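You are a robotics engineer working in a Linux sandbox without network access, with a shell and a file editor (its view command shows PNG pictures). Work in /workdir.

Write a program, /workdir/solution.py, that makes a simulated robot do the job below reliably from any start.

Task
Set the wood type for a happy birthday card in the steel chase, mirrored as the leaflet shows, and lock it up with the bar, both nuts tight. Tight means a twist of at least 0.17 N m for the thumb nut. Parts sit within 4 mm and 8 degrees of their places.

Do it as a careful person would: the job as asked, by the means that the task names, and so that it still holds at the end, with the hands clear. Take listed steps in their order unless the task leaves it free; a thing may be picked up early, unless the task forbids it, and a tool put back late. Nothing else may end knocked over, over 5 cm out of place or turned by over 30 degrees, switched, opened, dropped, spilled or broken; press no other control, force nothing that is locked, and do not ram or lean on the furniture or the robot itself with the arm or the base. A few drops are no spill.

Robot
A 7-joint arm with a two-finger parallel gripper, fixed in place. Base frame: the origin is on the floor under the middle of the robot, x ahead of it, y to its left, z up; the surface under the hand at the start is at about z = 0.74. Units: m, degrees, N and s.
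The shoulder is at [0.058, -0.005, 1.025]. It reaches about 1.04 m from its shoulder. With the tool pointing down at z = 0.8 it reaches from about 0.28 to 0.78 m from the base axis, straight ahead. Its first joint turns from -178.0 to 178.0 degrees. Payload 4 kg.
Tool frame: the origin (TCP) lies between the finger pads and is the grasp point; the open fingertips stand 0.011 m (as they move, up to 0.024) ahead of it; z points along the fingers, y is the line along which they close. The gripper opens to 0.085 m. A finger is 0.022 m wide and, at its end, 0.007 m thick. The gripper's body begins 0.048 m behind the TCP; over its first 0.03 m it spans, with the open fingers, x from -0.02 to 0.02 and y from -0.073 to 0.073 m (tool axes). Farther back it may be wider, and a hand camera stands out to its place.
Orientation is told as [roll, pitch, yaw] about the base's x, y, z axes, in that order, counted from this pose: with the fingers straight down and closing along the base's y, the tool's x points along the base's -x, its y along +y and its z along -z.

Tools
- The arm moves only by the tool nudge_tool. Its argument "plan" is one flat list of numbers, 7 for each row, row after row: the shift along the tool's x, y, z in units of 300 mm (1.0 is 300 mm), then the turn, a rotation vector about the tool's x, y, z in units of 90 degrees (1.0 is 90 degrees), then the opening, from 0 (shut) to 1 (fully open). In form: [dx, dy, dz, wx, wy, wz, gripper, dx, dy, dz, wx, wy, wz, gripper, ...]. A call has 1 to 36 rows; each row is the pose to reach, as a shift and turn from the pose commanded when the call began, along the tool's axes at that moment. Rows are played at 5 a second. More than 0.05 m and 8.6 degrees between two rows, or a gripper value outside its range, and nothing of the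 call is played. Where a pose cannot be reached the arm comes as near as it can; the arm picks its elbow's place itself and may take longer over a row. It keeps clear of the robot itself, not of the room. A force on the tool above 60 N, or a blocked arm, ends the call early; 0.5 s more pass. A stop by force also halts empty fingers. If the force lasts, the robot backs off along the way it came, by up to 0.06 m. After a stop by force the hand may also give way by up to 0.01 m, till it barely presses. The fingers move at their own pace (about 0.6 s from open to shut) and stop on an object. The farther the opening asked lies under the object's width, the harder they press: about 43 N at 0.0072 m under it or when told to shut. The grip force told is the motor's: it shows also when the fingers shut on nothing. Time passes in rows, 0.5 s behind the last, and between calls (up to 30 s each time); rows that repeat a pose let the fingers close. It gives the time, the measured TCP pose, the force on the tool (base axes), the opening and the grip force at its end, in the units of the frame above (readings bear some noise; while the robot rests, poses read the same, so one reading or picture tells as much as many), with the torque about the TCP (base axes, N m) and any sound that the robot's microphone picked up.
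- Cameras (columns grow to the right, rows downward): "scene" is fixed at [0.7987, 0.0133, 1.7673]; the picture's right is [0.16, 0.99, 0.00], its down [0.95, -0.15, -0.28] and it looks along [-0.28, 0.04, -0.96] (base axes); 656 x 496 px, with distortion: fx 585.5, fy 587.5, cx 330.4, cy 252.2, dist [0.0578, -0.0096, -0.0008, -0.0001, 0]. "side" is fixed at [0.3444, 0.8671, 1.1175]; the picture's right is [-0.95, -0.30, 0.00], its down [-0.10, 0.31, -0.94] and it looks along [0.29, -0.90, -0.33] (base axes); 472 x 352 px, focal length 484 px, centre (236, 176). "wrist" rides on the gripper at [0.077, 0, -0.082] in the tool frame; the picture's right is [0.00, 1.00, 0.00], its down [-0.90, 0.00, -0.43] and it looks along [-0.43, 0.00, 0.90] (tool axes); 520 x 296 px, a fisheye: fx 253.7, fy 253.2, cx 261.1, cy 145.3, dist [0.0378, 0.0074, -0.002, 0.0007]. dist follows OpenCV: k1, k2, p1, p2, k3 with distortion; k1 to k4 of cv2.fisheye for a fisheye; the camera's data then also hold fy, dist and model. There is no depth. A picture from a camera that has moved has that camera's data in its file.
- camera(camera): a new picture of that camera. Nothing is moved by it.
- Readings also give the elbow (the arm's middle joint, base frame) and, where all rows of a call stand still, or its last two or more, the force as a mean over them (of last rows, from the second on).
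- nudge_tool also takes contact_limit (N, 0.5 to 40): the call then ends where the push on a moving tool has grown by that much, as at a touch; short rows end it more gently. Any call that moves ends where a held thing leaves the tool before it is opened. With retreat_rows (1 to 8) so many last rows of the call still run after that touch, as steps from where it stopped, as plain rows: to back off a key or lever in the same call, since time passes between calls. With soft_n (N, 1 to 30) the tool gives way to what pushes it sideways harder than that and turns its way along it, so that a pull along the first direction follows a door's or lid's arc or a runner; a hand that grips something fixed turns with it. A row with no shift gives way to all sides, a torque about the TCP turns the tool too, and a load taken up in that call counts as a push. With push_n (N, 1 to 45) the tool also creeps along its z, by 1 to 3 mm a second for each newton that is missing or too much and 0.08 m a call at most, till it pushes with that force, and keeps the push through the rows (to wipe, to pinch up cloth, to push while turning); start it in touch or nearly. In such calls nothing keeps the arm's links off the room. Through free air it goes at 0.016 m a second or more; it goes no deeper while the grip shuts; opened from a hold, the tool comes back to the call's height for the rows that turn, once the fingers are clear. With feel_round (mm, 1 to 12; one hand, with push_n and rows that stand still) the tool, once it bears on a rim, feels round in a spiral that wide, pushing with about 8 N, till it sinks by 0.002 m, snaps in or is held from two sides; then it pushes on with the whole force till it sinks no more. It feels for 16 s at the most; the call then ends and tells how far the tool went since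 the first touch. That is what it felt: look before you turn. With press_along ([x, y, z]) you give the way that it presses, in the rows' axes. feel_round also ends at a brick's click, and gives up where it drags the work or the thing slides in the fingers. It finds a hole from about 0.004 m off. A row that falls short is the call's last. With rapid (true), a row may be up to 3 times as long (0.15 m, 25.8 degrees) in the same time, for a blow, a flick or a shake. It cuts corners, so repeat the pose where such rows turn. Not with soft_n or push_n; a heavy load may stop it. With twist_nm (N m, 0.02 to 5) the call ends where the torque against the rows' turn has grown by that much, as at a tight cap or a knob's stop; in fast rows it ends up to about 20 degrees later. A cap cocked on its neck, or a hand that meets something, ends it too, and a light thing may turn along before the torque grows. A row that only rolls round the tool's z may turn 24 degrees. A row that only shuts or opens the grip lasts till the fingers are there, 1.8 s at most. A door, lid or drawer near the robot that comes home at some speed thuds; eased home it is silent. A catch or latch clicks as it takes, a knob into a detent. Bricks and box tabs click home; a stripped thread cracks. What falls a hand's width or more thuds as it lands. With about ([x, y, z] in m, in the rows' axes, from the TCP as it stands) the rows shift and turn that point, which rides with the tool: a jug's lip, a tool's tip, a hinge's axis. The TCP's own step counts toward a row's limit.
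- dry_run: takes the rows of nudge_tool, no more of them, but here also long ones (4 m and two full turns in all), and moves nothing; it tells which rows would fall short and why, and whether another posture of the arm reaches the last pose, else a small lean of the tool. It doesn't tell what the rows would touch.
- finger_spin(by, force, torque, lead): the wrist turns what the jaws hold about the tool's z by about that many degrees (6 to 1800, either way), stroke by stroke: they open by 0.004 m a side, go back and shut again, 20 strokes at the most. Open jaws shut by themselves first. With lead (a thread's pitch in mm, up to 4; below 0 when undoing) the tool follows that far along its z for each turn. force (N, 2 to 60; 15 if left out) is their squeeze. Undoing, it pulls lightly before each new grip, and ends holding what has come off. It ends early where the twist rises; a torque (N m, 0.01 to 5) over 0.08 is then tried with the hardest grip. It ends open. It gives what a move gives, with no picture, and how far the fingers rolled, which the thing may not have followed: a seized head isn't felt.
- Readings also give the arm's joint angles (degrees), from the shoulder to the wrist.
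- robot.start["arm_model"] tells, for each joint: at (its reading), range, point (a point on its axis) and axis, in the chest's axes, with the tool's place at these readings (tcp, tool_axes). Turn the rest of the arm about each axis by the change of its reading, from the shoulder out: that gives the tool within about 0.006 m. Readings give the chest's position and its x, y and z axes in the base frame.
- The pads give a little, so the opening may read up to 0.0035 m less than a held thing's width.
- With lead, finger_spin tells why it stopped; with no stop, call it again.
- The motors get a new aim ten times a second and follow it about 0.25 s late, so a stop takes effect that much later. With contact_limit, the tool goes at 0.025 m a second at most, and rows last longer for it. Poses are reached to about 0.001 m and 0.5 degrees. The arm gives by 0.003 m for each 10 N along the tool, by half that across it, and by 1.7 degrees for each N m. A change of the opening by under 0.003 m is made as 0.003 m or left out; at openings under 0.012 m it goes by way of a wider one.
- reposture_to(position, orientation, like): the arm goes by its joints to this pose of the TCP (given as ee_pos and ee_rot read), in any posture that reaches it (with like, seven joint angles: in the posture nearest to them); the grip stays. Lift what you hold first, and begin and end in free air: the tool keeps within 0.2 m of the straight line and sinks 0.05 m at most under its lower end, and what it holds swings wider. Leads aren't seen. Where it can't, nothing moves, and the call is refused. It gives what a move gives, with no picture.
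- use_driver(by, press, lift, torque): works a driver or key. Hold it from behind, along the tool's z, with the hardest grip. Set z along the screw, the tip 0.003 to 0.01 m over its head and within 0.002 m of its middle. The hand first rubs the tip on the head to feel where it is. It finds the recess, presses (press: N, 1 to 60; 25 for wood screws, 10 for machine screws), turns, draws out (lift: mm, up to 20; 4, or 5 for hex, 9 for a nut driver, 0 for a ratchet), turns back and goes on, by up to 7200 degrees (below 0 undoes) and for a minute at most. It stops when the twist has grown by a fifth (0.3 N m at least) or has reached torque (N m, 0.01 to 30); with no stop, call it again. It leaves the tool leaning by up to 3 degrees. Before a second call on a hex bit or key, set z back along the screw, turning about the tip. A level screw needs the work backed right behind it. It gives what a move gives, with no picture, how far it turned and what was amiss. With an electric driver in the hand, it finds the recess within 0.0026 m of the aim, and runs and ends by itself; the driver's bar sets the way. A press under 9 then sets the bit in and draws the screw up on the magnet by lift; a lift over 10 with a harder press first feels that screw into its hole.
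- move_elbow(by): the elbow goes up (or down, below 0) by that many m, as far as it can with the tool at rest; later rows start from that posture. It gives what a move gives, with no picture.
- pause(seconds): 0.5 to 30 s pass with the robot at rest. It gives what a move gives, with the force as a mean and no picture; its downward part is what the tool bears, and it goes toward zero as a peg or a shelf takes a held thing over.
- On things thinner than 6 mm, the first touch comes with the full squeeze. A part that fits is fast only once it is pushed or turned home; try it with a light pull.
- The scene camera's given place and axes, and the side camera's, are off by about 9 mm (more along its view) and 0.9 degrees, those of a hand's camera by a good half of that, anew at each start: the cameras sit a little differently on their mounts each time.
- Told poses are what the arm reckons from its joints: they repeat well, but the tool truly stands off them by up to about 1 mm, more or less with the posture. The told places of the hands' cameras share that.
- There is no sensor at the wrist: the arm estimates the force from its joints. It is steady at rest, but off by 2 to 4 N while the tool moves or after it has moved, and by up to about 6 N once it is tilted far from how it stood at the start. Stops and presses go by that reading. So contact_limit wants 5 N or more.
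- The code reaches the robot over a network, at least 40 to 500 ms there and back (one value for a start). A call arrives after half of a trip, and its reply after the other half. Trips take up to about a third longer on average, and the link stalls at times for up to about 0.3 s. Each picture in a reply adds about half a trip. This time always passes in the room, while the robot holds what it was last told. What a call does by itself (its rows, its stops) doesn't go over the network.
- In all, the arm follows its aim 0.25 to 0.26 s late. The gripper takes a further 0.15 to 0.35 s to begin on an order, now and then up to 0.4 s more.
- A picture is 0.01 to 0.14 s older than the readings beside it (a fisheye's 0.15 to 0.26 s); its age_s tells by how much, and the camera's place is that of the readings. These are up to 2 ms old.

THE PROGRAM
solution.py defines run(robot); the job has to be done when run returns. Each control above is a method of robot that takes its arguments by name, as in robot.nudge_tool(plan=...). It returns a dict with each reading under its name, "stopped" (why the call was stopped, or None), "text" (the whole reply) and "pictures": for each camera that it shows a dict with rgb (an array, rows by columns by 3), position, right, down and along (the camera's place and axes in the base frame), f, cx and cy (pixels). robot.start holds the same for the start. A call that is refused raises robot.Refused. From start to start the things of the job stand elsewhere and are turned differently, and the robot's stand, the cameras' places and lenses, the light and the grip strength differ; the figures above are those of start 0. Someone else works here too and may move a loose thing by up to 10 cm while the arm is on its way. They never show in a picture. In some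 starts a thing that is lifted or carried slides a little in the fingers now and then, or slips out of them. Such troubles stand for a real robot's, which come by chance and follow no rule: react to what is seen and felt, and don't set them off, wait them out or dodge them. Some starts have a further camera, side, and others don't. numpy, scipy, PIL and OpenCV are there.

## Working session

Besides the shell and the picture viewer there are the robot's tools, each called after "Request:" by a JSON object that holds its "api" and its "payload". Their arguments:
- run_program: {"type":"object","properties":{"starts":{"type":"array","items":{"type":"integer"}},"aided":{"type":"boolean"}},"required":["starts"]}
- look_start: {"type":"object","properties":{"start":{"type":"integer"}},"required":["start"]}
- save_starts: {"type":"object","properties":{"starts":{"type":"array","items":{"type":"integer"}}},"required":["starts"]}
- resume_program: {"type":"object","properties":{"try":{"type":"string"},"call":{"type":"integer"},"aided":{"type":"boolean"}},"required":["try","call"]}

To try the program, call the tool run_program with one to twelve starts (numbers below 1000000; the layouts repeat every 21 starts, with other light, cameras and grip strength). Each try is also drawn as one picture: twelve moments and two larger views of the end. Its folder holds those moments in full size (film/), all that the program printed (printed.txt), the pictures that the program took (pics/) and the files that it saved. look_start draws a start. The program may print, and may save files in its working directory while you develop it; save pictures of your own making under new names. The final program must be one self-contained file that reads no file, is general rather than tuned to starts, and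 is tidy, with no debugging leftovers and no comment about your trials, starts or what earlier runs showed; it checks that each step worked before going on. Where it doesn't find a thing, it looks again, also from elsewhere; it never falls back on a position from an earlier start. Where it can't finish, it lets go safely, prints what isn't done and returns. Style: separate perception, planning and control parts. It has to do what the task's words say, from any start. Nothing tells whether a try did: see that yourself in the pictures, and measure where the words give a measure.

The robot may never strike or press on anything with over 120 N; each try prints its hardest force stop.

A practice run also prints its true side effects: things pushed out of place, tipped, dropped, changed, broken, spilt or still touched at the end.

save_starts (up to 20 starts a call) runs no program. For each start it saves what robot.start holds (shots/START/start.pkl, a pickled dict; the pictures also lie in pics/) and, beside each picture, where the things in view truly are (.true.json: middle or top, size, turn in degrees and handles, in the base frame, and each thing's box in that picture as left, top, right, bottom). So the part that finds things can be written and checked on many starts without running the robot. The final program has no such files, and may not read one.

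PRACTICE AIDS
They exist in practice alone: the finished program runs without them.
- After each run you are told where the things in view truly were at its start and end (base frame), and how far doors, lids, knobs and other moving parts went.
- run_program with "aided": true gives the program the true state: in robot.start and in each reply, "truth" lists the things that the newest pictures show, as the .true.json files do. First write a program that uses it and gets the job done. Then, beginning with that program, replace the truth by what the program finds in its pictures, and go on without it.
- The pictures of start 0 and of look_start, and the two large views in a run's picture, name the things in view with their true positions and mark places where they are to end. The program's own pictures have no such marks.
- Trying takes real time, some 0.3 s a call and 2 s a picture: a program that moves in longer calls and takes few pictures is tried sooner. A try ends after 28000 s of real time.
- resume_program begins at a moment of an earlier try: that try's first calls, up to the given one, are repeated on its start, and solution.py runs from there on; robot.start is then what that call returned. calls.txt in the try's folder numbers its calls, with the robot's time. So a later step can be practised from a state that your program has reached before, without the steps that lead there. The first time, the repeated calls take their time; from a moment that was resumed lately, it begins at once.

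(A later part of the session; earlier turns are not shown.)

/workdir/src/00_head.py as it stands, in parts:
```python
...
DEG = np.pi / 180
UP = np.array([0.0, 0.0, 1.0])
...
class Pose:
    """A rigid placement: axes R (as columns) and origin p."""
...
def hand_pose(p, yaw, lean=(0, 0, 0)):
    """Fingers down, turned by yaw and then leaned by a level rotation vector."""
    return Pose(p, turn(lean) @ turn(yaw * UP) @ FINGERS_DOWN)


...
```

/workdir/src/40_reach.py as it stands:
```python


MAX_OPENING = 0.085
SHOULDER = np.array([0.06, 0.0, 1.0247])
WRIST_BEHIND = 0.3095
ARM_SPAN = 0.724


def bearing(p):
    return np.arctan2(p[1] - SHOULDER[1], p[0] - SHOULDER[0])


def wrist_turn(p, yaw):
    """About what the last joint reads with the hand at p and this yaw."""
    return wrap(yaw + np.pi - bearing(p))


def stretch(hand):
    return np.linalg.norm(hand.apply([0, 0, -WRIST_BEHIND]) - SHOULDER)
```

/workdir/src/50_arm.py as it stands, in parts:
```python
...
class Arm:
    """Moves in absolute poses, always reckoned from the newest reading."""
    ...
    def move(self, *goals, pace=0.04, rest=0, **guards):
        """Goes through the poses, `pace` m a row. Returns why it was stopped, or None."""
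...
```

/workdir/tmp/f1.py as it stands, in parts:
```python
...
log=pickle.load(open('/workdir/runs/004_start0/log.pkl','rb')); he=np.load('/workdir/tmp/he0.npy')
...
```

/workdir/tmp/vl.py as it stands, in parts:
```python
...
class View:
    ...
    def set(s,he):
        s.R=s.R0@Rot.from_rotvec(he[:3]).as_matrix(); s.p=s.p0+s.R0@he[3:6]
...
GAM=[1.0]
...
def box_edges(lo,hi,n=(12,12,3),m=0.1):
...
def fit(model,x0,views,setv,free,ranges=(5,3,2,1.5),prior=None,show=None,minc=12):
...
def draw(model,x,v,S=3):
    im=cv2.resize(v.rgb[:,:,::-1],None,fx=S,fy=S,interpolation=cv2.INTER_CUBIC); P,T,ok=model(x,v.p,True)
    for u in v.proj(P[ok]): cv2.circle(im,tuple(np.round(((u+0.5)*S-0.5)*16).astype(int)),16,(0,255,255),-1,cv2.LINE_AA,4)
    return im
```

View /workdir/tmp/a.png

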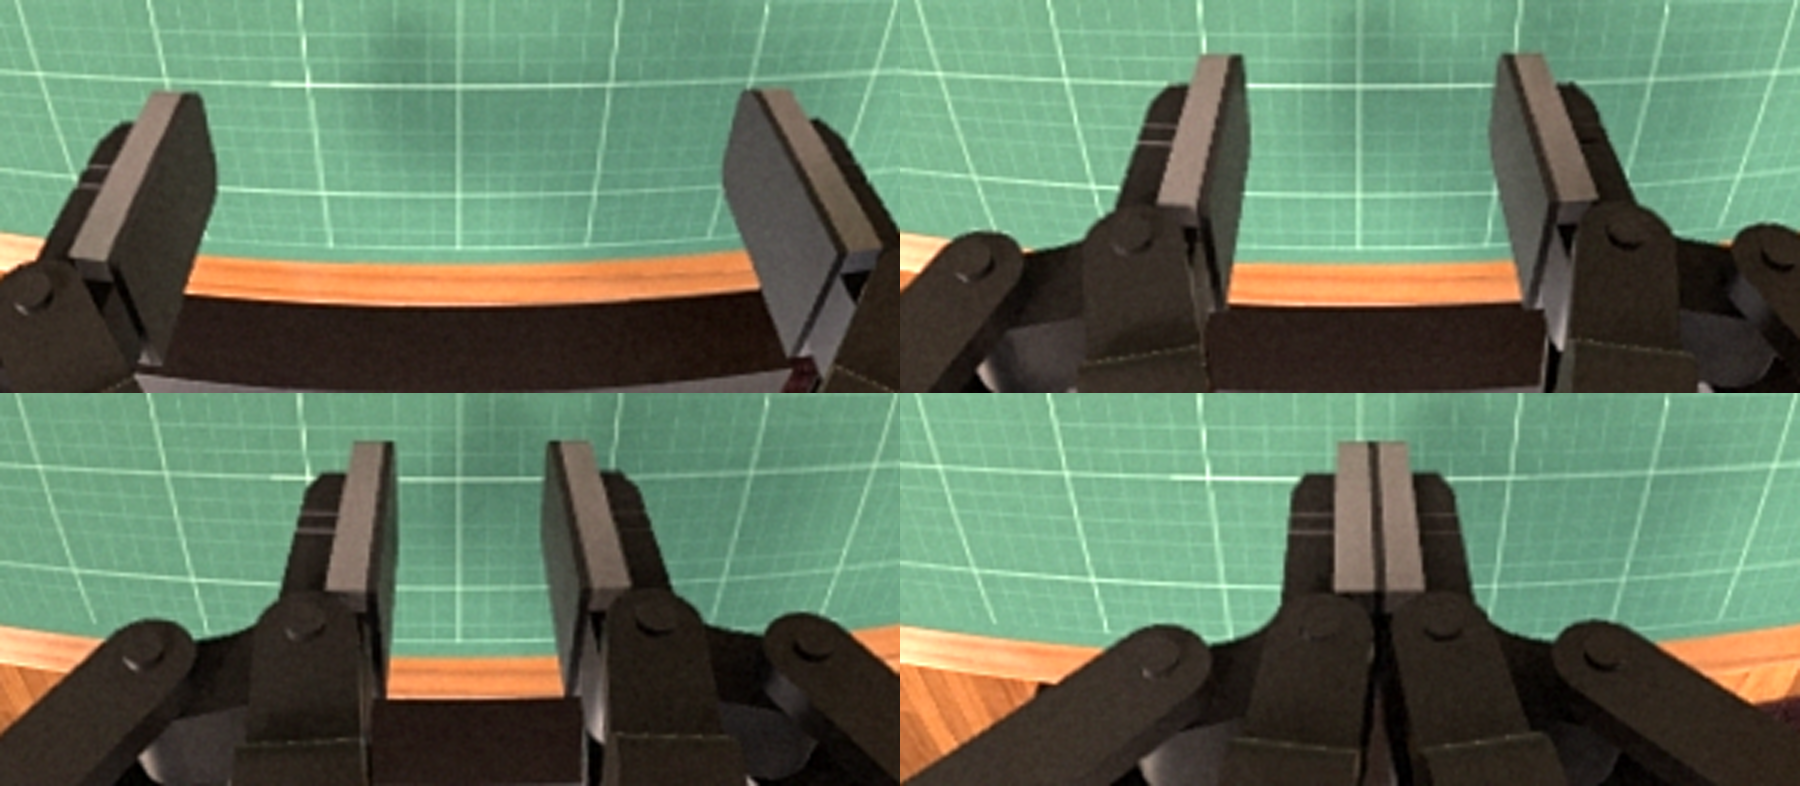

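```bash
cd /workdir; cat > tmp/g2.py <<'E'
exec(open('/workdir/tmp/f1.py').read().split('for gam in')[0])
L=[l for t,r,l in log if t=='chase']
P0=[v.p0.copy() for v in V]; 
x=np.load('/workdir/tmp/chasefit.npy'); GAM[0]=1
for a in [0,0.5,1,-0.5]:
    for v,l,p0 in zip(V,L,P0):
        Rt=Rot.from_euler('xyz',l['ee_rot'],degrees=True).as_matrix()@np.diag([-1,1,-1.])
        v.p0=p0+a*(np.array(l['ee_pos'])+Rt@[0.077,0,-0.08165]-p0)
    x[17:]=0
    y,obs=fit(model,x,V,setv,list(range(17)),ranges=(2,2,2))
    y,obs=fit(model,y,V,setv,list(range(10))+[17+6*i+k for i in range(len(V)) for k in (3,4,5)],ranges=(2,2),prior=lambda z:(z[17:].reshape(-1,6)/[0.001,0.001,0.001,.001,.001,.001]).ravel()*0.5)
    print(a,np.array([v.R0@y[20+6*i:23+6*i] for i,v in enumerate(V)]).std(0)*1e3,(y[3:9]*1e3).round(2))
import vl
vl.fingers_mask=lambda uv:np.zeros(len(uv),bool)
lg=log[47:]; FV=[]
for t,r,l in lg:
    v=View(r['pictures']['wrist']); a=np.radians(25.48); v.p0=np.array([0.077,0,-0.08165]); v.R0=np.array([[0,-np.cos(a),-np.sin(a)],[1,0,0],[0,-np.sin(a),np.cos(a)]]); v.set(x[:6]); v.o=l['opening']; FV.append(v)
U=box_edges([0,0,0],[1,1,1],(6,3,12))
cur=[0]
def sv(v,x,i): cur[0]=v.o
def fm(x,eye,full):
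    o=cur[0]; tip=x[0]+np.sqrt(0.0567**2-(o/2-x[6])**2)-0.0565
    Ps=[];oks=[]
    for s in (-1,1):
        lo=np.array([x[1]-x[2],x[3]+(o/2+x[5] if s>0 else -o/2-x[4]),tip-0.03]); hi=np.array([x[1]+x[2],x[3]+(o/2+x[4] if s>0 else -o/2-x[5]),tip])
        P=lo+U[0]*(hi-lo); Ps.append(P); d=eye-P; f=np.einsum('nkj,nj->nk',U[2],d)
        inner=U[0][:,1]==(0 if s>0 else 1)
        oks.append((f[:,0]*f[:,1]<0)&(P[:,2]>tip-np.where(inner,0.02,0.008))&(~inner|(o>0.02)))
    P=np.vstack(Ps)
    return (P,np.vstack([U[1]]*2),np.concatenate(oks)) if full else P
y,obs=fit(fm,[0.0245,0,0.011,0,0.007,0,0.0055],FV[:7],sv,list(range(7)),ranges=(3,2,2,1.5)); print((y*1e3).round(2),(fit.sd*1e3).round(2))
ims=[]
for i in (0,3):
    sv(FV[i],y,i); ims.append(draw(fm,y,FV[i],4)[660:1000,500:1600])
cv2.imwrite('/workdir/tmp/a.png',np.vstack(ims))
E
python3 tmp/g2.py
```

```text
2 2752 0.22431769063717522
2 2938 0.1339576978530225
0 [0.22198153 0.28566475 0.33037306] [ -3.25  -1.64  -1.42 574.47  42.55 746.28]
2 2774 0.20436366543264978
2 2933 0.13656705142543346
0.5 [0.20370887 0.24792846 0.29813657] [ -3.27  -1.67  -1.32 574.3   42.5  746.19]
2 2742 0.20513242076910665
2 2928 0.13887567384266447
1 [0.22142859 0.25006325 0.29520916] [ -3.22  -1.65  -1.27 574.11  42.43 746.16]
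2 2770 0.279353540483497
2 2944 0.1342628110700539
-0.5 [0.25231851 0.33335581 0.382914  ] [ -3.27  -1.61  -1.47 574.65  42.62 746.34]
1.5 184 0.1143832228446631
[2.445e+01 1.000e-02 1.110e+01 0.000e+00 6.510e+00 1.500e-01 5.610e+00] [0.37 0.14 0.08 0.02 0.11 0.05 0.4 ]
```

```bash
cd /workdir; cat src/00_head.py src/40_reach.py src/50_arm.py > solution.py; cat >> solution.py <<'E'
import pickle
def run(robot):
    a=Arm(robot); log=[]
    a.move(Pose([*a.pose.p[:2],max(a.pose.p[2],1.06)],a.pose.R))
    for r,az in [(0.42,0),(0.42,-40),(0.70,-36),(0.70,-12),(0.70,12),(0.70,36),(0.42,40)]:
        az*=DEG; out=np.array([np.cos(az),np.sin(az),0])
        h=hand_pose([0,0,0],az+np.pi,np.cross(out,UP)*25*DEG)
        h.p=np.array([0.06,0,1.17])+(r-0.06)*out-h.R@[0.077,0,-0.082]
        s=a.move(h,rest=2)
        if s: print(s)
        log.append(('over',robot.camera(camera='wrist'),a.reply))
    pickle.dump(log,open('log.pkl','wb'))
E
```

```text
(no output)
```

Request:
{"api": "run_program", "payload": {"starts": [22,29,30,32,33,39], "aided": true}}

```text
start 22: the program ran to its end; ended at 25 s after 16 calls; force stops 0; side effects: none; picture: runs/009_start22/film.png
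truly, at the start (base frame, m): type chase middle [0.526, 0.078, 0.751], turned -93.0 degrees; daisy block middle [0.6, 0.427, 0.757], turned -87.0 degrees; letter h block middle [0.54, 0.323, 0.757], turned -89.0 degrees; letter a block middle [0.6, 0.375, 0.757], turned -92.0 degrees; letter p block middle [0.54, 0.427, 0.757], turned -93.0 degrees; letter p block middle [0.6, -0.227, 0.757], turned -93.0 degrees; letter y block middle [0.6, 0.323, 0.757], turned -90.0 degrees; daisy block middle [0.6, -0.123, 0.757], turned -90.0 degrees; letter b block middle [0.654, -0.233, 0.757], turned -59.0 degrees; letter i block middle [0.647, 0.323, 0.757], turned -164.0 degrees; letter r block middle [0.54, -0.123, 0.757], turned -89.0 degrees; letter t block middle [0.66, 0.375, 0.757], turned -93.0 degrees; letter h block middle [0.6, -0.175, 0.757], turned -88.0 degrees; letter d block middle [0.54, 0.375, 0.757], turned -91.0 degrees; letter a block middle [0.535, -0.236, 0.757], turned 27.0 degrees; letter y block middle [0.66, -0.123, 0.757], turned -91.0 degrees
truly, at the end (base frame, m): type chase middle [0.526, 0.078, 0.751], turned -93.0 degrees; daisy block middle [0.6, 0.427, 0.757], turned -87.0 degrees; letter h block middle [0.54, 0.323, 0.757], turned -89.0 degrees; letter a block middle [0.6, 0.375, 0.757], turned -92.0 degrees; letter p block middle [0.54, 0.427, 0.757], turned -93.0 degrees; letter p block middle [0.6, -0.227, 0.757], turned -93.0 degrees; letter y block middle [0.6, 0.323, 0.757], turned -90.0 degrees; daisy block middle [0.6, -0.123, 0.757], turned -90.0 degrees; letter b block middle [0.654, -0.233, 0.757], turned -59.0 degrees; letter i block middle [0.647, 0.323, 0.757], turned -164.0 degrees; letter r block middle [0.54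, -0.123, 0.757], turned -89.0 degrees; letter t block middle [0.66, 0.375, 0.757], turned -93.0 degrees; letter h block middle [0.6, -0.175, 0.757], turned -88.0 degrees; letter d block middle [0.54, 0.375, 0.757], turned -91.0 degrees; letter a block middle [0.535, -0.236, 0.757], turned 27.0 degrees; letter y block middle [0.66, -0.123, 0.757], turned -91.0 degrees

start 29: the program ran to its end; ended at 24 s after 16 calls; force stops 0; side effects: none; picture: runs/009_start29/film.png
truly, at the start (base frame, m): type chase middle [0.542, 0.014, 0.751], turned -82.0 degrees; daisy block middle [0.65, 0.327, 0.757], turned -87.0 degrees; letter h block middle [0.59, 0.223, 0.757], turned -89.0 degrees; letter a block middle [0.65, 0.275, 0.757], turned -92.0 degrees; letter p block middle [0.59, 0.327, 0.757], turned -93.0 degrees; letter p block middle [0.649, -0.334, 0.757], turned -91.0 degrees; letter y block middle [0.65, 0.223, 0.757], turned -90.0 degrees; daisy block middle [0.63, -0.215, 0.757], turned -3.0 degrees; letter b block middle [0.59, -0.322, 0.757], turned -78.0 degrees; letter i block middle [0.71, 0.223, 0.757], turned -91.0 degrees; letter r block middle [0.586, -0.232, 0.757], turned -87.0 degrees; letter t block middle [0.71, 0.275, 0.757], turned -93.0 degrees; letter h block middle [0.647, -0.282, 0.757], turned -86.0 degrees; letter d block middle [0.59, 0.275, 0.757], turned -91.0 degrees; letter a block middle [0.587, -0.283, 0.757], turned -85.0 degrees; letter y block middle [0.709, -0.237, 0.757], turned 111.0 degrees
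truly, at the end (base frame, m): type chase middle [0.542, 0.014, 0.751], turned -82.0 degrees; daisy block middle [0.65, 0.327, 0.757], turned -87.0 degrees; letter h block middle [0.59, 0.223, 0.757], turned -89.0 degrees; letter a block middle [0.65, 0.275, 0.757], turned -92.0 degrees; letter p block middle [0.59, 0.327, 0.757], turned -93.0 degrees; letter p block middle [0.649, -0.334, 0.757], turned -91.0 degrees; letter y block middle [0.65, 0.223, 0.757], turned -90.0 degrees; daisy block middle [0.63, -0.215, 0.757], turned -3.0 degrees; letter b block middle [0.59, -0.322, 0.757], turned -78.0 degrees; letter i block middle [0.71, 0.223, 0.757], turned -91.0 degrees; letter r block middle [0.586, -0.232, 0.757], turned -87.0 degrees; letter t block middle [0.71, 0.275, 0.757], turned -93.0 degrees; letter h block middle [0.647, -0.282, 0.757], turned -86.0 degrees; letter d block middle [0.59, 0.275, 0.757], turned -91.0 degrees; letter a block middle [0.587, -0.283, 0.757], turned -85.0 degrees; letter y block middle [0.709, -0.237, 0.757], turned 111.0 degrees

start 30: the program ran to its end; ended at 26 s after 16 calls; force stops 0; side effects: none; picture: runs/009_start30/film.png
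truly, at the start (base frame, m): type chase middle [0.517, -0.03, 0.751], turned -42.0 degrees; daisy block middle [0.65, 0.277, 0.757], turned -87.0 degrees; letter h block middle [0.59, 0.173, 0.757], turned -89.0 degrees; letter a block middle [0.65, 0.225, 0.757], turned -92.0 degrees; letter p block middle [0.59, 0.277, 0.757], turned -93.0 degrees; letter p block middle [0.715, -0.38, 0.757], turned -46.0 degrees; letter y block middle [0.65, 0.173, 0.757], turned -90.0 degrees; daisy block middle [0.648, -0.297, 0.757], turned -79.0 degrees; letter b block middle [0.641, -0.42, 0.757], turned 110.0 degrees; letter i block middle [0.774, 0.177, 0.746], turned 178.0 degrees; letter r block middle [0.59, -0.309, 0.757], turned -78.0 degrees; letter t block middle [0.71, 0.225, 0.757], turned -93.0 degrees; letter h block middle [0.659, -0.348, 0.757], turned -77.0 degrees; letter d block middle [0.59, 0.225, 0.757], turned -91.0 degrees; letter a block middle [0.6, -0.36, 0.757], turned -76.0 degrees; letter y block middle [0.707, -0.285, 0.757], turned -80.0 degrees
truly, at the end (base frame, m): type chase middle [0.517, -0.03, 0.751], turned -42.0 degrees; daisy block middle [0.65, 0.277, 0.757], turned -87.0 degrees; letter h block middle [0.59, 0.173, 0.757], turned -89.0 degrees; letter a block middle [0.65, 0.225, 0.757], turned -92.0 degrees; letter p block middle [0.59, 0.277, 0.757], turned -93.0 degrees; letter p block middle [0.715, -0.38, 0.757], turned -46.0 degrees; letter y block middle [0.65, 0.173, 0.757], turned -90.0 degrees; daisy block middle [0.648, -0.297, 0.757], turned -79.0 degrees; letter b block middle [0.641, -0.42, 0.757], turned 110.0 degrees; letter i block middle [0.774, 0.177, 0.746], turned 178.0 degrees; letter r block middle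 [0.59, -0.309, 0.757], turned -78.0 degrees; letter t block middle [0.71, 0.225, 0.757], turned -93.0 degrees; letter h block middle [0.659, -0.348, 0.757], turned -77.0 degrees; letter d block middle [0.59, 0.225, 0.757], turned -91.0 degrees; letter a block middle [0.6, -0.36, 0.757], turned -76.0 degrees; letter y block middle [0.707, -0.285, 0.757], turned -80.0 degrees

start 32: the program ran to its end; ended at 26 s after 16 calls; force stops 0; side effects: none; picture: runs/009_start32/film.png
truly, at the start (base frame, m): type chase middle [0.524, 0.145, 0.751], turned 10.0 degrees; daisy block middle [0.65, 0.427, 0.757], turned -87.0 degrees; letter h block middle [0.59, 0.323, 0.757], turned -89.0 degrees; letter a block middle [0.65, 0.375, 0.757], turned -92.0 degrees; letter p block middle [0.59, 0.427, 0.757], turned -93.0 degrees; letter p block middle [0.716, -0.235, 0.757], turned -109.0 degrees; letter y block middle [0.538, 0.278, 0.752], turned -156.0 degrees; daisy block middle [0.65, -0.123, 0.757], turned -90.0 degrees; letter b block middle [0.575, -0.224, 0.757], turned -107.0 degrees; letter i block middle [0.642, 0.254, 0.746], turned -146.0 degrees; letter r block middle [0.573, -0.15, 0.757], turned -16.0 degrees; letter t block middle [0.71, 0.375, 0.757], turned -93.0 degrees; letter h block middle [0.623, -0.17, 0.757], turned -136.0 degrees; letter d block middle [0.729, 0.326, 0.757], turned 160.0 degrees; letter a block middle [0.628, -0.062, 0.752], turned -86.0 degrees; letter y block middle [0.728, -0.111, 0.757], turned -155.0 degrees
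truly, at the end (base frame, m): type chase middle [0.524, 0.145, 0.751], turned 10.0 degrees; daisy block middle [0.65, 0.427, 0.757], turned -87.0 degrees; letter h block middle [0.59, 0.323, 0.757], turned -89.0 degrees; letter a block middle [0.65, 0.375, 0.757], turned -92.0 degrees; letter p block middle [0.59, 0.427, 0.757], turned -93.0 degrees; letter p block middle [0.716, -0.235, 0.757], turned -109.0 degrees; letter y block middle [0.538, 0.278, 0.752], turned -156.0 degrees; daisy block middle [0.65, -0.123, 0.757], turned -90.0 degrees; letter b block middle [0.575, -0.224, 0.757], turned -107.0 degrees; letter i block middle [0.642, 0.254, 0.746], turned -146.0 degrees; letter r block middle [0.573, -0.15, 0.757], turned -16.0 degrees; letter t block middle [0.71, 0.375, 0.757], turned -93.0 degrees; letter h block middle [0.623, -0.17, 0.757], turned -136.0 degrees; letter d block middle [0.729, 0.326, 0.757], turned 160.0 degrees; letter a block middle [0.628, -0.062, 0.752], turned -86.0 degrees; letter y block middle [0.728, -0.111, 0.757], turned -155.0 degrees

start 33: the program ran to its end; ended at 27 s after 16 calls; force stops 0; side effects: none; picture: runs/009_start33/film.png
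truly, at the start (base frame, m): type chase middle [0.536, 0.008, 0.751], turned -90.0 degrees; daisy block middle [0.6, 0.327, 0.757], turned -87.0 degrees; letter h block middle [0.54, 0.223, 0.757], turned -89.0 degrees; letter a block middle [0.6, 0.275, 0.757], turned -92.0 degrees; letter p block middle [0.54, 0.327, 0.757], turned -93.0 degrees; letter p block middle [0.6, -0.327, 0.757], turned -93.0 degrees; letter y block middle [0.6, 0.223, 0.757], turned -90.0 degrees; daisy block middle [0.6, -0.223, 0.757], turned -90.0 degrees; letter b block middle [0.54, -0.327, 0.757], turned -92.0 degrees; letter i block middle [0.671, 0.226, 0.757], turned -24.0 degrees; letter r block middle [0.54, -0.223, 0.757], turned -89.0 degrees; letter t block middle [0.67, 0.276, 0.757], turned -103.0 degrees; letter h block middle [0.6, -0.275, 0.757], turned -88.0 degrees; letter d block middle [0.54, 0.275, 0.757], turned -91.0 degrees; letter a block middle [0.54, -0.275, 0.757], turned -87.0 degrees; letter y block middle [0.67, -0.208, 0.757], turned -31.0 degrees
truly, at the end (base frame, m): type chase middle [0.536, 0.008, 0.751], turned -90.0 degrees; daisy block middle [0.6, 0.327, 0.757], turned -87.0 degrees; letter h block middle [0.54, 0.223, 0.757], turned -89.0 degrees; letter a block middle [0.6, 0.275, 0.757], turned -92.0 degrees; letter p block middle [0.54, 0.327, 0.757], turned -93.0 degrees; letter p block middle [0.6, -0.327, 0.757], turned -93.0 degrees; letter y block middle [0.6, 0.223, 0.757], turned -90.0 degrees; daisy block middle [0.6, -0.223, 0.757], turned -90.0 degrees; letter b block middle [0.54, -0.327, 0.757], turned -92.0 degrees; letter i block middle [0.671, 0.226, 0.757], turned -24.0 degrees; letter r block middle [0.54, -0.223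, 0.757], turned -89.0 degrees; letter t block middle [0.67, 0.276, 0.757], turned -103.0 degrees; letter h block middle [0.6, -0.275, 0.757], turned -88.0 degrees; letter d block middle [0.54, 0.275, 0.757], turned -91.0 degrees; letter a block middle [0.54, -0.275, 0.757], turned -87.0 degrees; letter y block middle [0.67, -0.208, 0.757], turned -31.0 degrees

start 39: the program ran to its end; ended at 28 s after 16 calls; force stops 0; side effects: none; picture: runs/009_start39/film.png
truly, at the start (base frame, m): type chase middle [0.708, -0.056, 0.751], turned 82.0 degrees; daisy block middle [0.65, -0.377, 0.757], turned 93.0 degrees; letter h block middle [0.71, -0.273, 0.757], turned 91.0 degrees; letter a block middle [0.65, -0.325, 0.757], turned 88.0 degrees; letter p block middle [0.71, -0.377, 0.757], turned 87.0 degrees; letter p block middle [0.632, 0.278, 0.757], turned 95.0 degrees; letter y block middle [0.65, -0.273, 0.757], turned 90.0 degrees; daisy block middle [0.647, 0.175, 0.757], turned 98.0 degrees; letter b block middle [0.691, 0.286, 0.757], turned 96.0 degrees; letter i block middle [0.59, -0.273, 0.757], turned 89.0 degrees; letter r block middle [0.652, 0.214, 0.757], turned -79.0 degrees; letter t block middle [0.59, -0.325, 0.757], turned 87.0 degrees; letter h block middle [0.555, 0.272, 0.757], turned -143.0 degrees; letter d block middle [0.71, -0.325, 0.757], turned 89.0 degrees; letter a block middle [0.699, 0.235, 0.757], turned 101.0 degrees; letter y block middle [0.57, 0.153, 0.757], turned -7.0 degrees
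truly, at the end (base frame, m): type chase middle [0.708, -0.056, 0.751], turned 82.0 degrees; daisy block middle [0.65, -0.377, 0.757], turned 93.0 degrees; letter h block middle [0.71, -0.273, 0.757], turned 91.0 degrees; letter a block middle [0.65, -0.325, 0.757], turned 88.0 degrees; letter p block middle [0.71, -0.377, 0.757], turned 87.0 degrees; letter p block middle [0.632, 0.278, 0.757], turned 95.0 degrees; letter y block middle [0.65, -0.273, 0.757], turned 90.0 degrees; daisy block middle [0.647, 0.175, 0.757], turned 98.0 degrees; letter b block middle [0.691, 0.286, 0.757], turned 96.0 degrees; letter i block middle [0.59, -0.273, 0.757], turned 89.0 degrees; letter r block middle [0.652, 0.214, 0.757], turned -79.0 degrees; letter t block middle [0.59, -0.325, 0.757], turned 87.0 degrees; letter h block middle [0.555, 0.272, 0.757], turned -143.0 degrees; letter d block middle [0.71, -0.325, 0.757], turned 89.0 degrees; letter a block middle [0.699, 0.235, 0.757], turned 101.0 degrees; letter y block middle [0.57, 0.153, 0.757], turned -7.0 degrees
```

```bash
cd /workdir; ls; ls src tmp runs; cat src/00_head.py src/40_reach.py src/50_arm.py
```

```text
explore_lib.py
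pics
runs
shots
solution.py
src
start0
tmp
runs:
002_start1
003_start0
004_start0
005_start0
006_start0
007_start0
008_start0
009_start22
009_start29
009_start30
009_start32
009_start33
009_start39

src:
00_head.py
40_reach.py
50_arm.py

tmp:
a.png
a0.png
a1.png
a2.png
b.png
ba.py
chasefit.npy
f1.py
f2.py
g1.py
g2.py
glyph.py
he0.npy
l1.py
l2.py
letters.pkl
m_scene.png
m_side.png
m_wrist.png
mont.py
o1.py
o2.py
raw_0_scene.png
raw_0_side.png
raw_0_wrist.png
raw_10_scene.png
raw_10_side.png
raw_10_wrist.png
raw_11_scene.png
raw_11_side.png
raw_11_wrist.png
raw_12_scene.png
raw_12_side.png
raw_12_wrist.png
raw_13_scene.png
raw_13_side.png
raw_13_wrist.png
raw_14_scene.png
raw_14_side.png
raw_14_wrist.png
raw_15_scene.png
raw_15_side.png
raw_15_wrist.png
raw_16_scene.png
raw_16_side.png
raw_16_wrist.png
raw_17_scene.png
raw_17_side.png
raw_17_wrist.png
raw_18_scene.png
raw_18_side.png
raw_18_wrist.png
raw_19_scene.png
raw_19_side.png
raw_19_wrist.png
raw_1_scene.png
raw_1_side.png
raw_1_wrist.png
raw_2_scene.png
raw_2_side.png
raw_2_wrist.png
raw_3_scene.png
raw_3_side.png
raw_3_wrist.png
raw_4_scene.png
raw_4_side.png
raw_4_wrist.png
raw_5_scene.png
raw_5_side.png
raw_5_wrist.png
raw_6_scene.png
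raw_6_side.png
raw_6_wrist.png
raw_7_scene.png
raw_7_side.png
raw_7_wrist.png
raw_8_scene.png
raw_8_side.png
raw_8_wrist.png
raw_9_scene.png
raw_9_side.png
raw_9_wrist.png
vl.py
"""Sets a HAPPY BIRTHDAY forme in the steel chase and locks it up."""
import itertools
from dataclasses import dataclass

import cv2
import numpy as np
from scipy import ndimage
from scipy.spatial.transform import Rotation

MM = 1e-3
DEG = np.pi / 180
UP = np.array([0.0, 0.0, 1.0])


# =============================================================================
# Geometry
# =============================================================================

def wrap(angle):
    return (angle + np.pi) % (2 * np.pi) - np.pi


def turn(rotvec):
    return cv2.Rodrigues(np.asarray(rotvec, float))[0]


def unit(v):
    return v / (np.linalg.norm(v, axis=-1, keepdims=True) + 1e-12)


class Pose:
    """A rigid placement: axes R (as columns) and origin p."""

    def __init__(self, p=(0, 0, 0), R=np.eye(3)):
        self.p, self.R = np.array(p, float), np.array(R, float)

    @staticmethod
    def flat(p, yaw=0.0):
        return Pose(p, turn(yaw * UP))

    def __matmul__(self, other):
        return Pose(self.apply(other.p), self.R @ other.R)

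    def inv(self):
        return Pose(-self.R.T @ self.p, self.R.T)

    def apply(self, points):
        return np.asarray(points, float) @ self.R.T + self.p

    def local(self, points):
        return (np.asarray(points, float) - self.p) @ self.R

    def shifted(self, by):
        return Pose(self.p + by, self.R)

    def moved(self, step):
        """Shifted by step[:3] and turned about its own origin by step[3:], in the outer axes."""
        return Pose(self.p + step[:3], turn(step[3:]) @ self.R)

    def step_to(self, other):
        return np.r_[other.p - self.p, Rotation.from_matrix(other.R @ self.R.T).as_rotvec()]

    @property
    def yaw(self):
        return np.arctan2(self.R[1, 0], self.R[0, 0])

    @property
    def tilt(self):
        return np.arccos(np.clip(abs(self.R[2, 2]), 0, 1))


FINGERS_DOWN = np.diag([-1.0, 1.0, -1.0])


def hand_pose(p, yaw, lean=(0, 0, 0)):
    """Fingers down, turned by yaw and then leaned by a level rotation vector."""
    return Pose(p, turn(lean) @ turn(yaw * UP) @ FINGERS_DOWN)


def yaw_and_lean(hand):
    axis = np.cross(UP, -hand.R[:, 2])
    lean = unit(axis) * np.arctan2(np.linalg.norm(axis), -hand.R[2, 2])
    return Pose(R=turn(-lean) @ hand.R @ FINGERS_DOWN).yaw, lean


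MAX_OPENING = 0.085
SHOULDER = np.array([0.06, 0.0, 1.0247])
WRIST_BEHIND = 0.3095
ARM_SPAN = 0.724


def bearing(p):
    return np.arctan2(p[1] - SHOULDER[1], p[0] - SHOULDER[0])


def wrist_turn(p, yaw):
    """About what the last joint reads with the hand at p and this yaw."""
    return wrap(yaw + np.pi - bearing(p))


def stretch(hand):
    return np.linalg.norm(hand.apply([0, 0, -WRIST_BEHIND]) - SHOULDER)


# =============================================================================
# Control: the arm
# =============================================================================

class Trouble(Exception):
    """A step did not work out; the job goes on from a fresh look."""


class Arm:
    """Moves in absolute poses, always reckoned from the newest reading."""

    def __init__(self, robot):
        self.robot = robot
        self.mount = np.zeros(6)
        self.asked = MAX_OPENING
        self._take(robot.start)

    def _take(self, reply):
        self.reply = reply
        angles = Rotation.from_euler("xyz", reply["ee_rot"], degrees=True)
        self.pose = Pose(reply["ee_pos"], angles.as_matrix() @ FINGERS_DOWN)
        self.opening = reply["opening"]
        self.force = np.array(reply.get("mean force", reply["wrist_force"]))
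        return reply

    def _path(self, goals, pace):
        """Poses along straight legs; the wrist never turns through the end of its range."""
        yaw, lean = yaw_and_lean(self.pose)
        joint = self.reply["joint angles"][6] * DEG
        p = self.pose.p
        yaw = joint + wrap(wrist_turn(p, yaw) - joint) + bearing(p) - np.pi
        path = []
        for goal in goals:
            to_yaw, to_lean = yaw_and_lean(goal)
            near = yaw + wrap(to_yaw - yaw)
            if abs(near - yaw) < 30 * DEG and abs(near + np.pi - bearing(goal.p)) < 200 * DEG:
                to_yaw = near
            else:
                to_yaw = wrist_turn(goal.p, to_yaw) + bearing(goal.p) - np.pi
            swing = abs(to_yaw - yaw) + np.linalg.norm(to_lean - lean)
            count = int(max(np.linalg.norm(goal.p - p) / pace, swing / (8 * DEG))) + 1
            for t in np.arange(1, count + 1) / count:
                path.append(hand_pose(p + t * (goal.p - p), yaw + t * (to_yaw - yaw), lean + t * (to_lean - lean)))
            p, yaw, lean = goal.p, to_yaw, to_lean
        return path

    def _rows(self, path):
        rows = []
        for pose in path:
            step = self.pose.inv() @ pose
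            spin = Rotation.from_matrix(step.R).as_rotvec() / (90 * DEG)
            rows += [*(step.p / 0.3), *spin, self.asked / MAX_OPENING]
        return [float(value) for value in rows]

    def move(self, *goals, pace=0.04, rest=0, **guards):
        """Goes through the poses, `pace` m a row. Returns why it was stopped, or None."""
        path = self._path(goals, pace)
        path += path[-1:] * rest
        while path:
            count = 1
            while count < min(len(path), 36) and np.linalg.norm(self.pose.step_to(path[count])[3:]) < 170 * DEG:
                count += 1
            rows, path = self._rows(path[:count]), path[count:]
            reply = self._take(self.robot.nudge_tool(plan=rows, **guards))
            if reply["stopped"]:
                return reply["stopped"]
            if "out of reach" in reply["text"]:
                return "out of reach"
        return None

    def grip(self, opening):
        self.asked = float(np.clip(opening, 0, MAX_OPENING))
        self._take(self.robot.nudge_tool(plan=self._rows([self.pose] * 3)))

    def rest(self, seconds=0.5):
        self._take(self.robot.pause(seconds=seconds))
```

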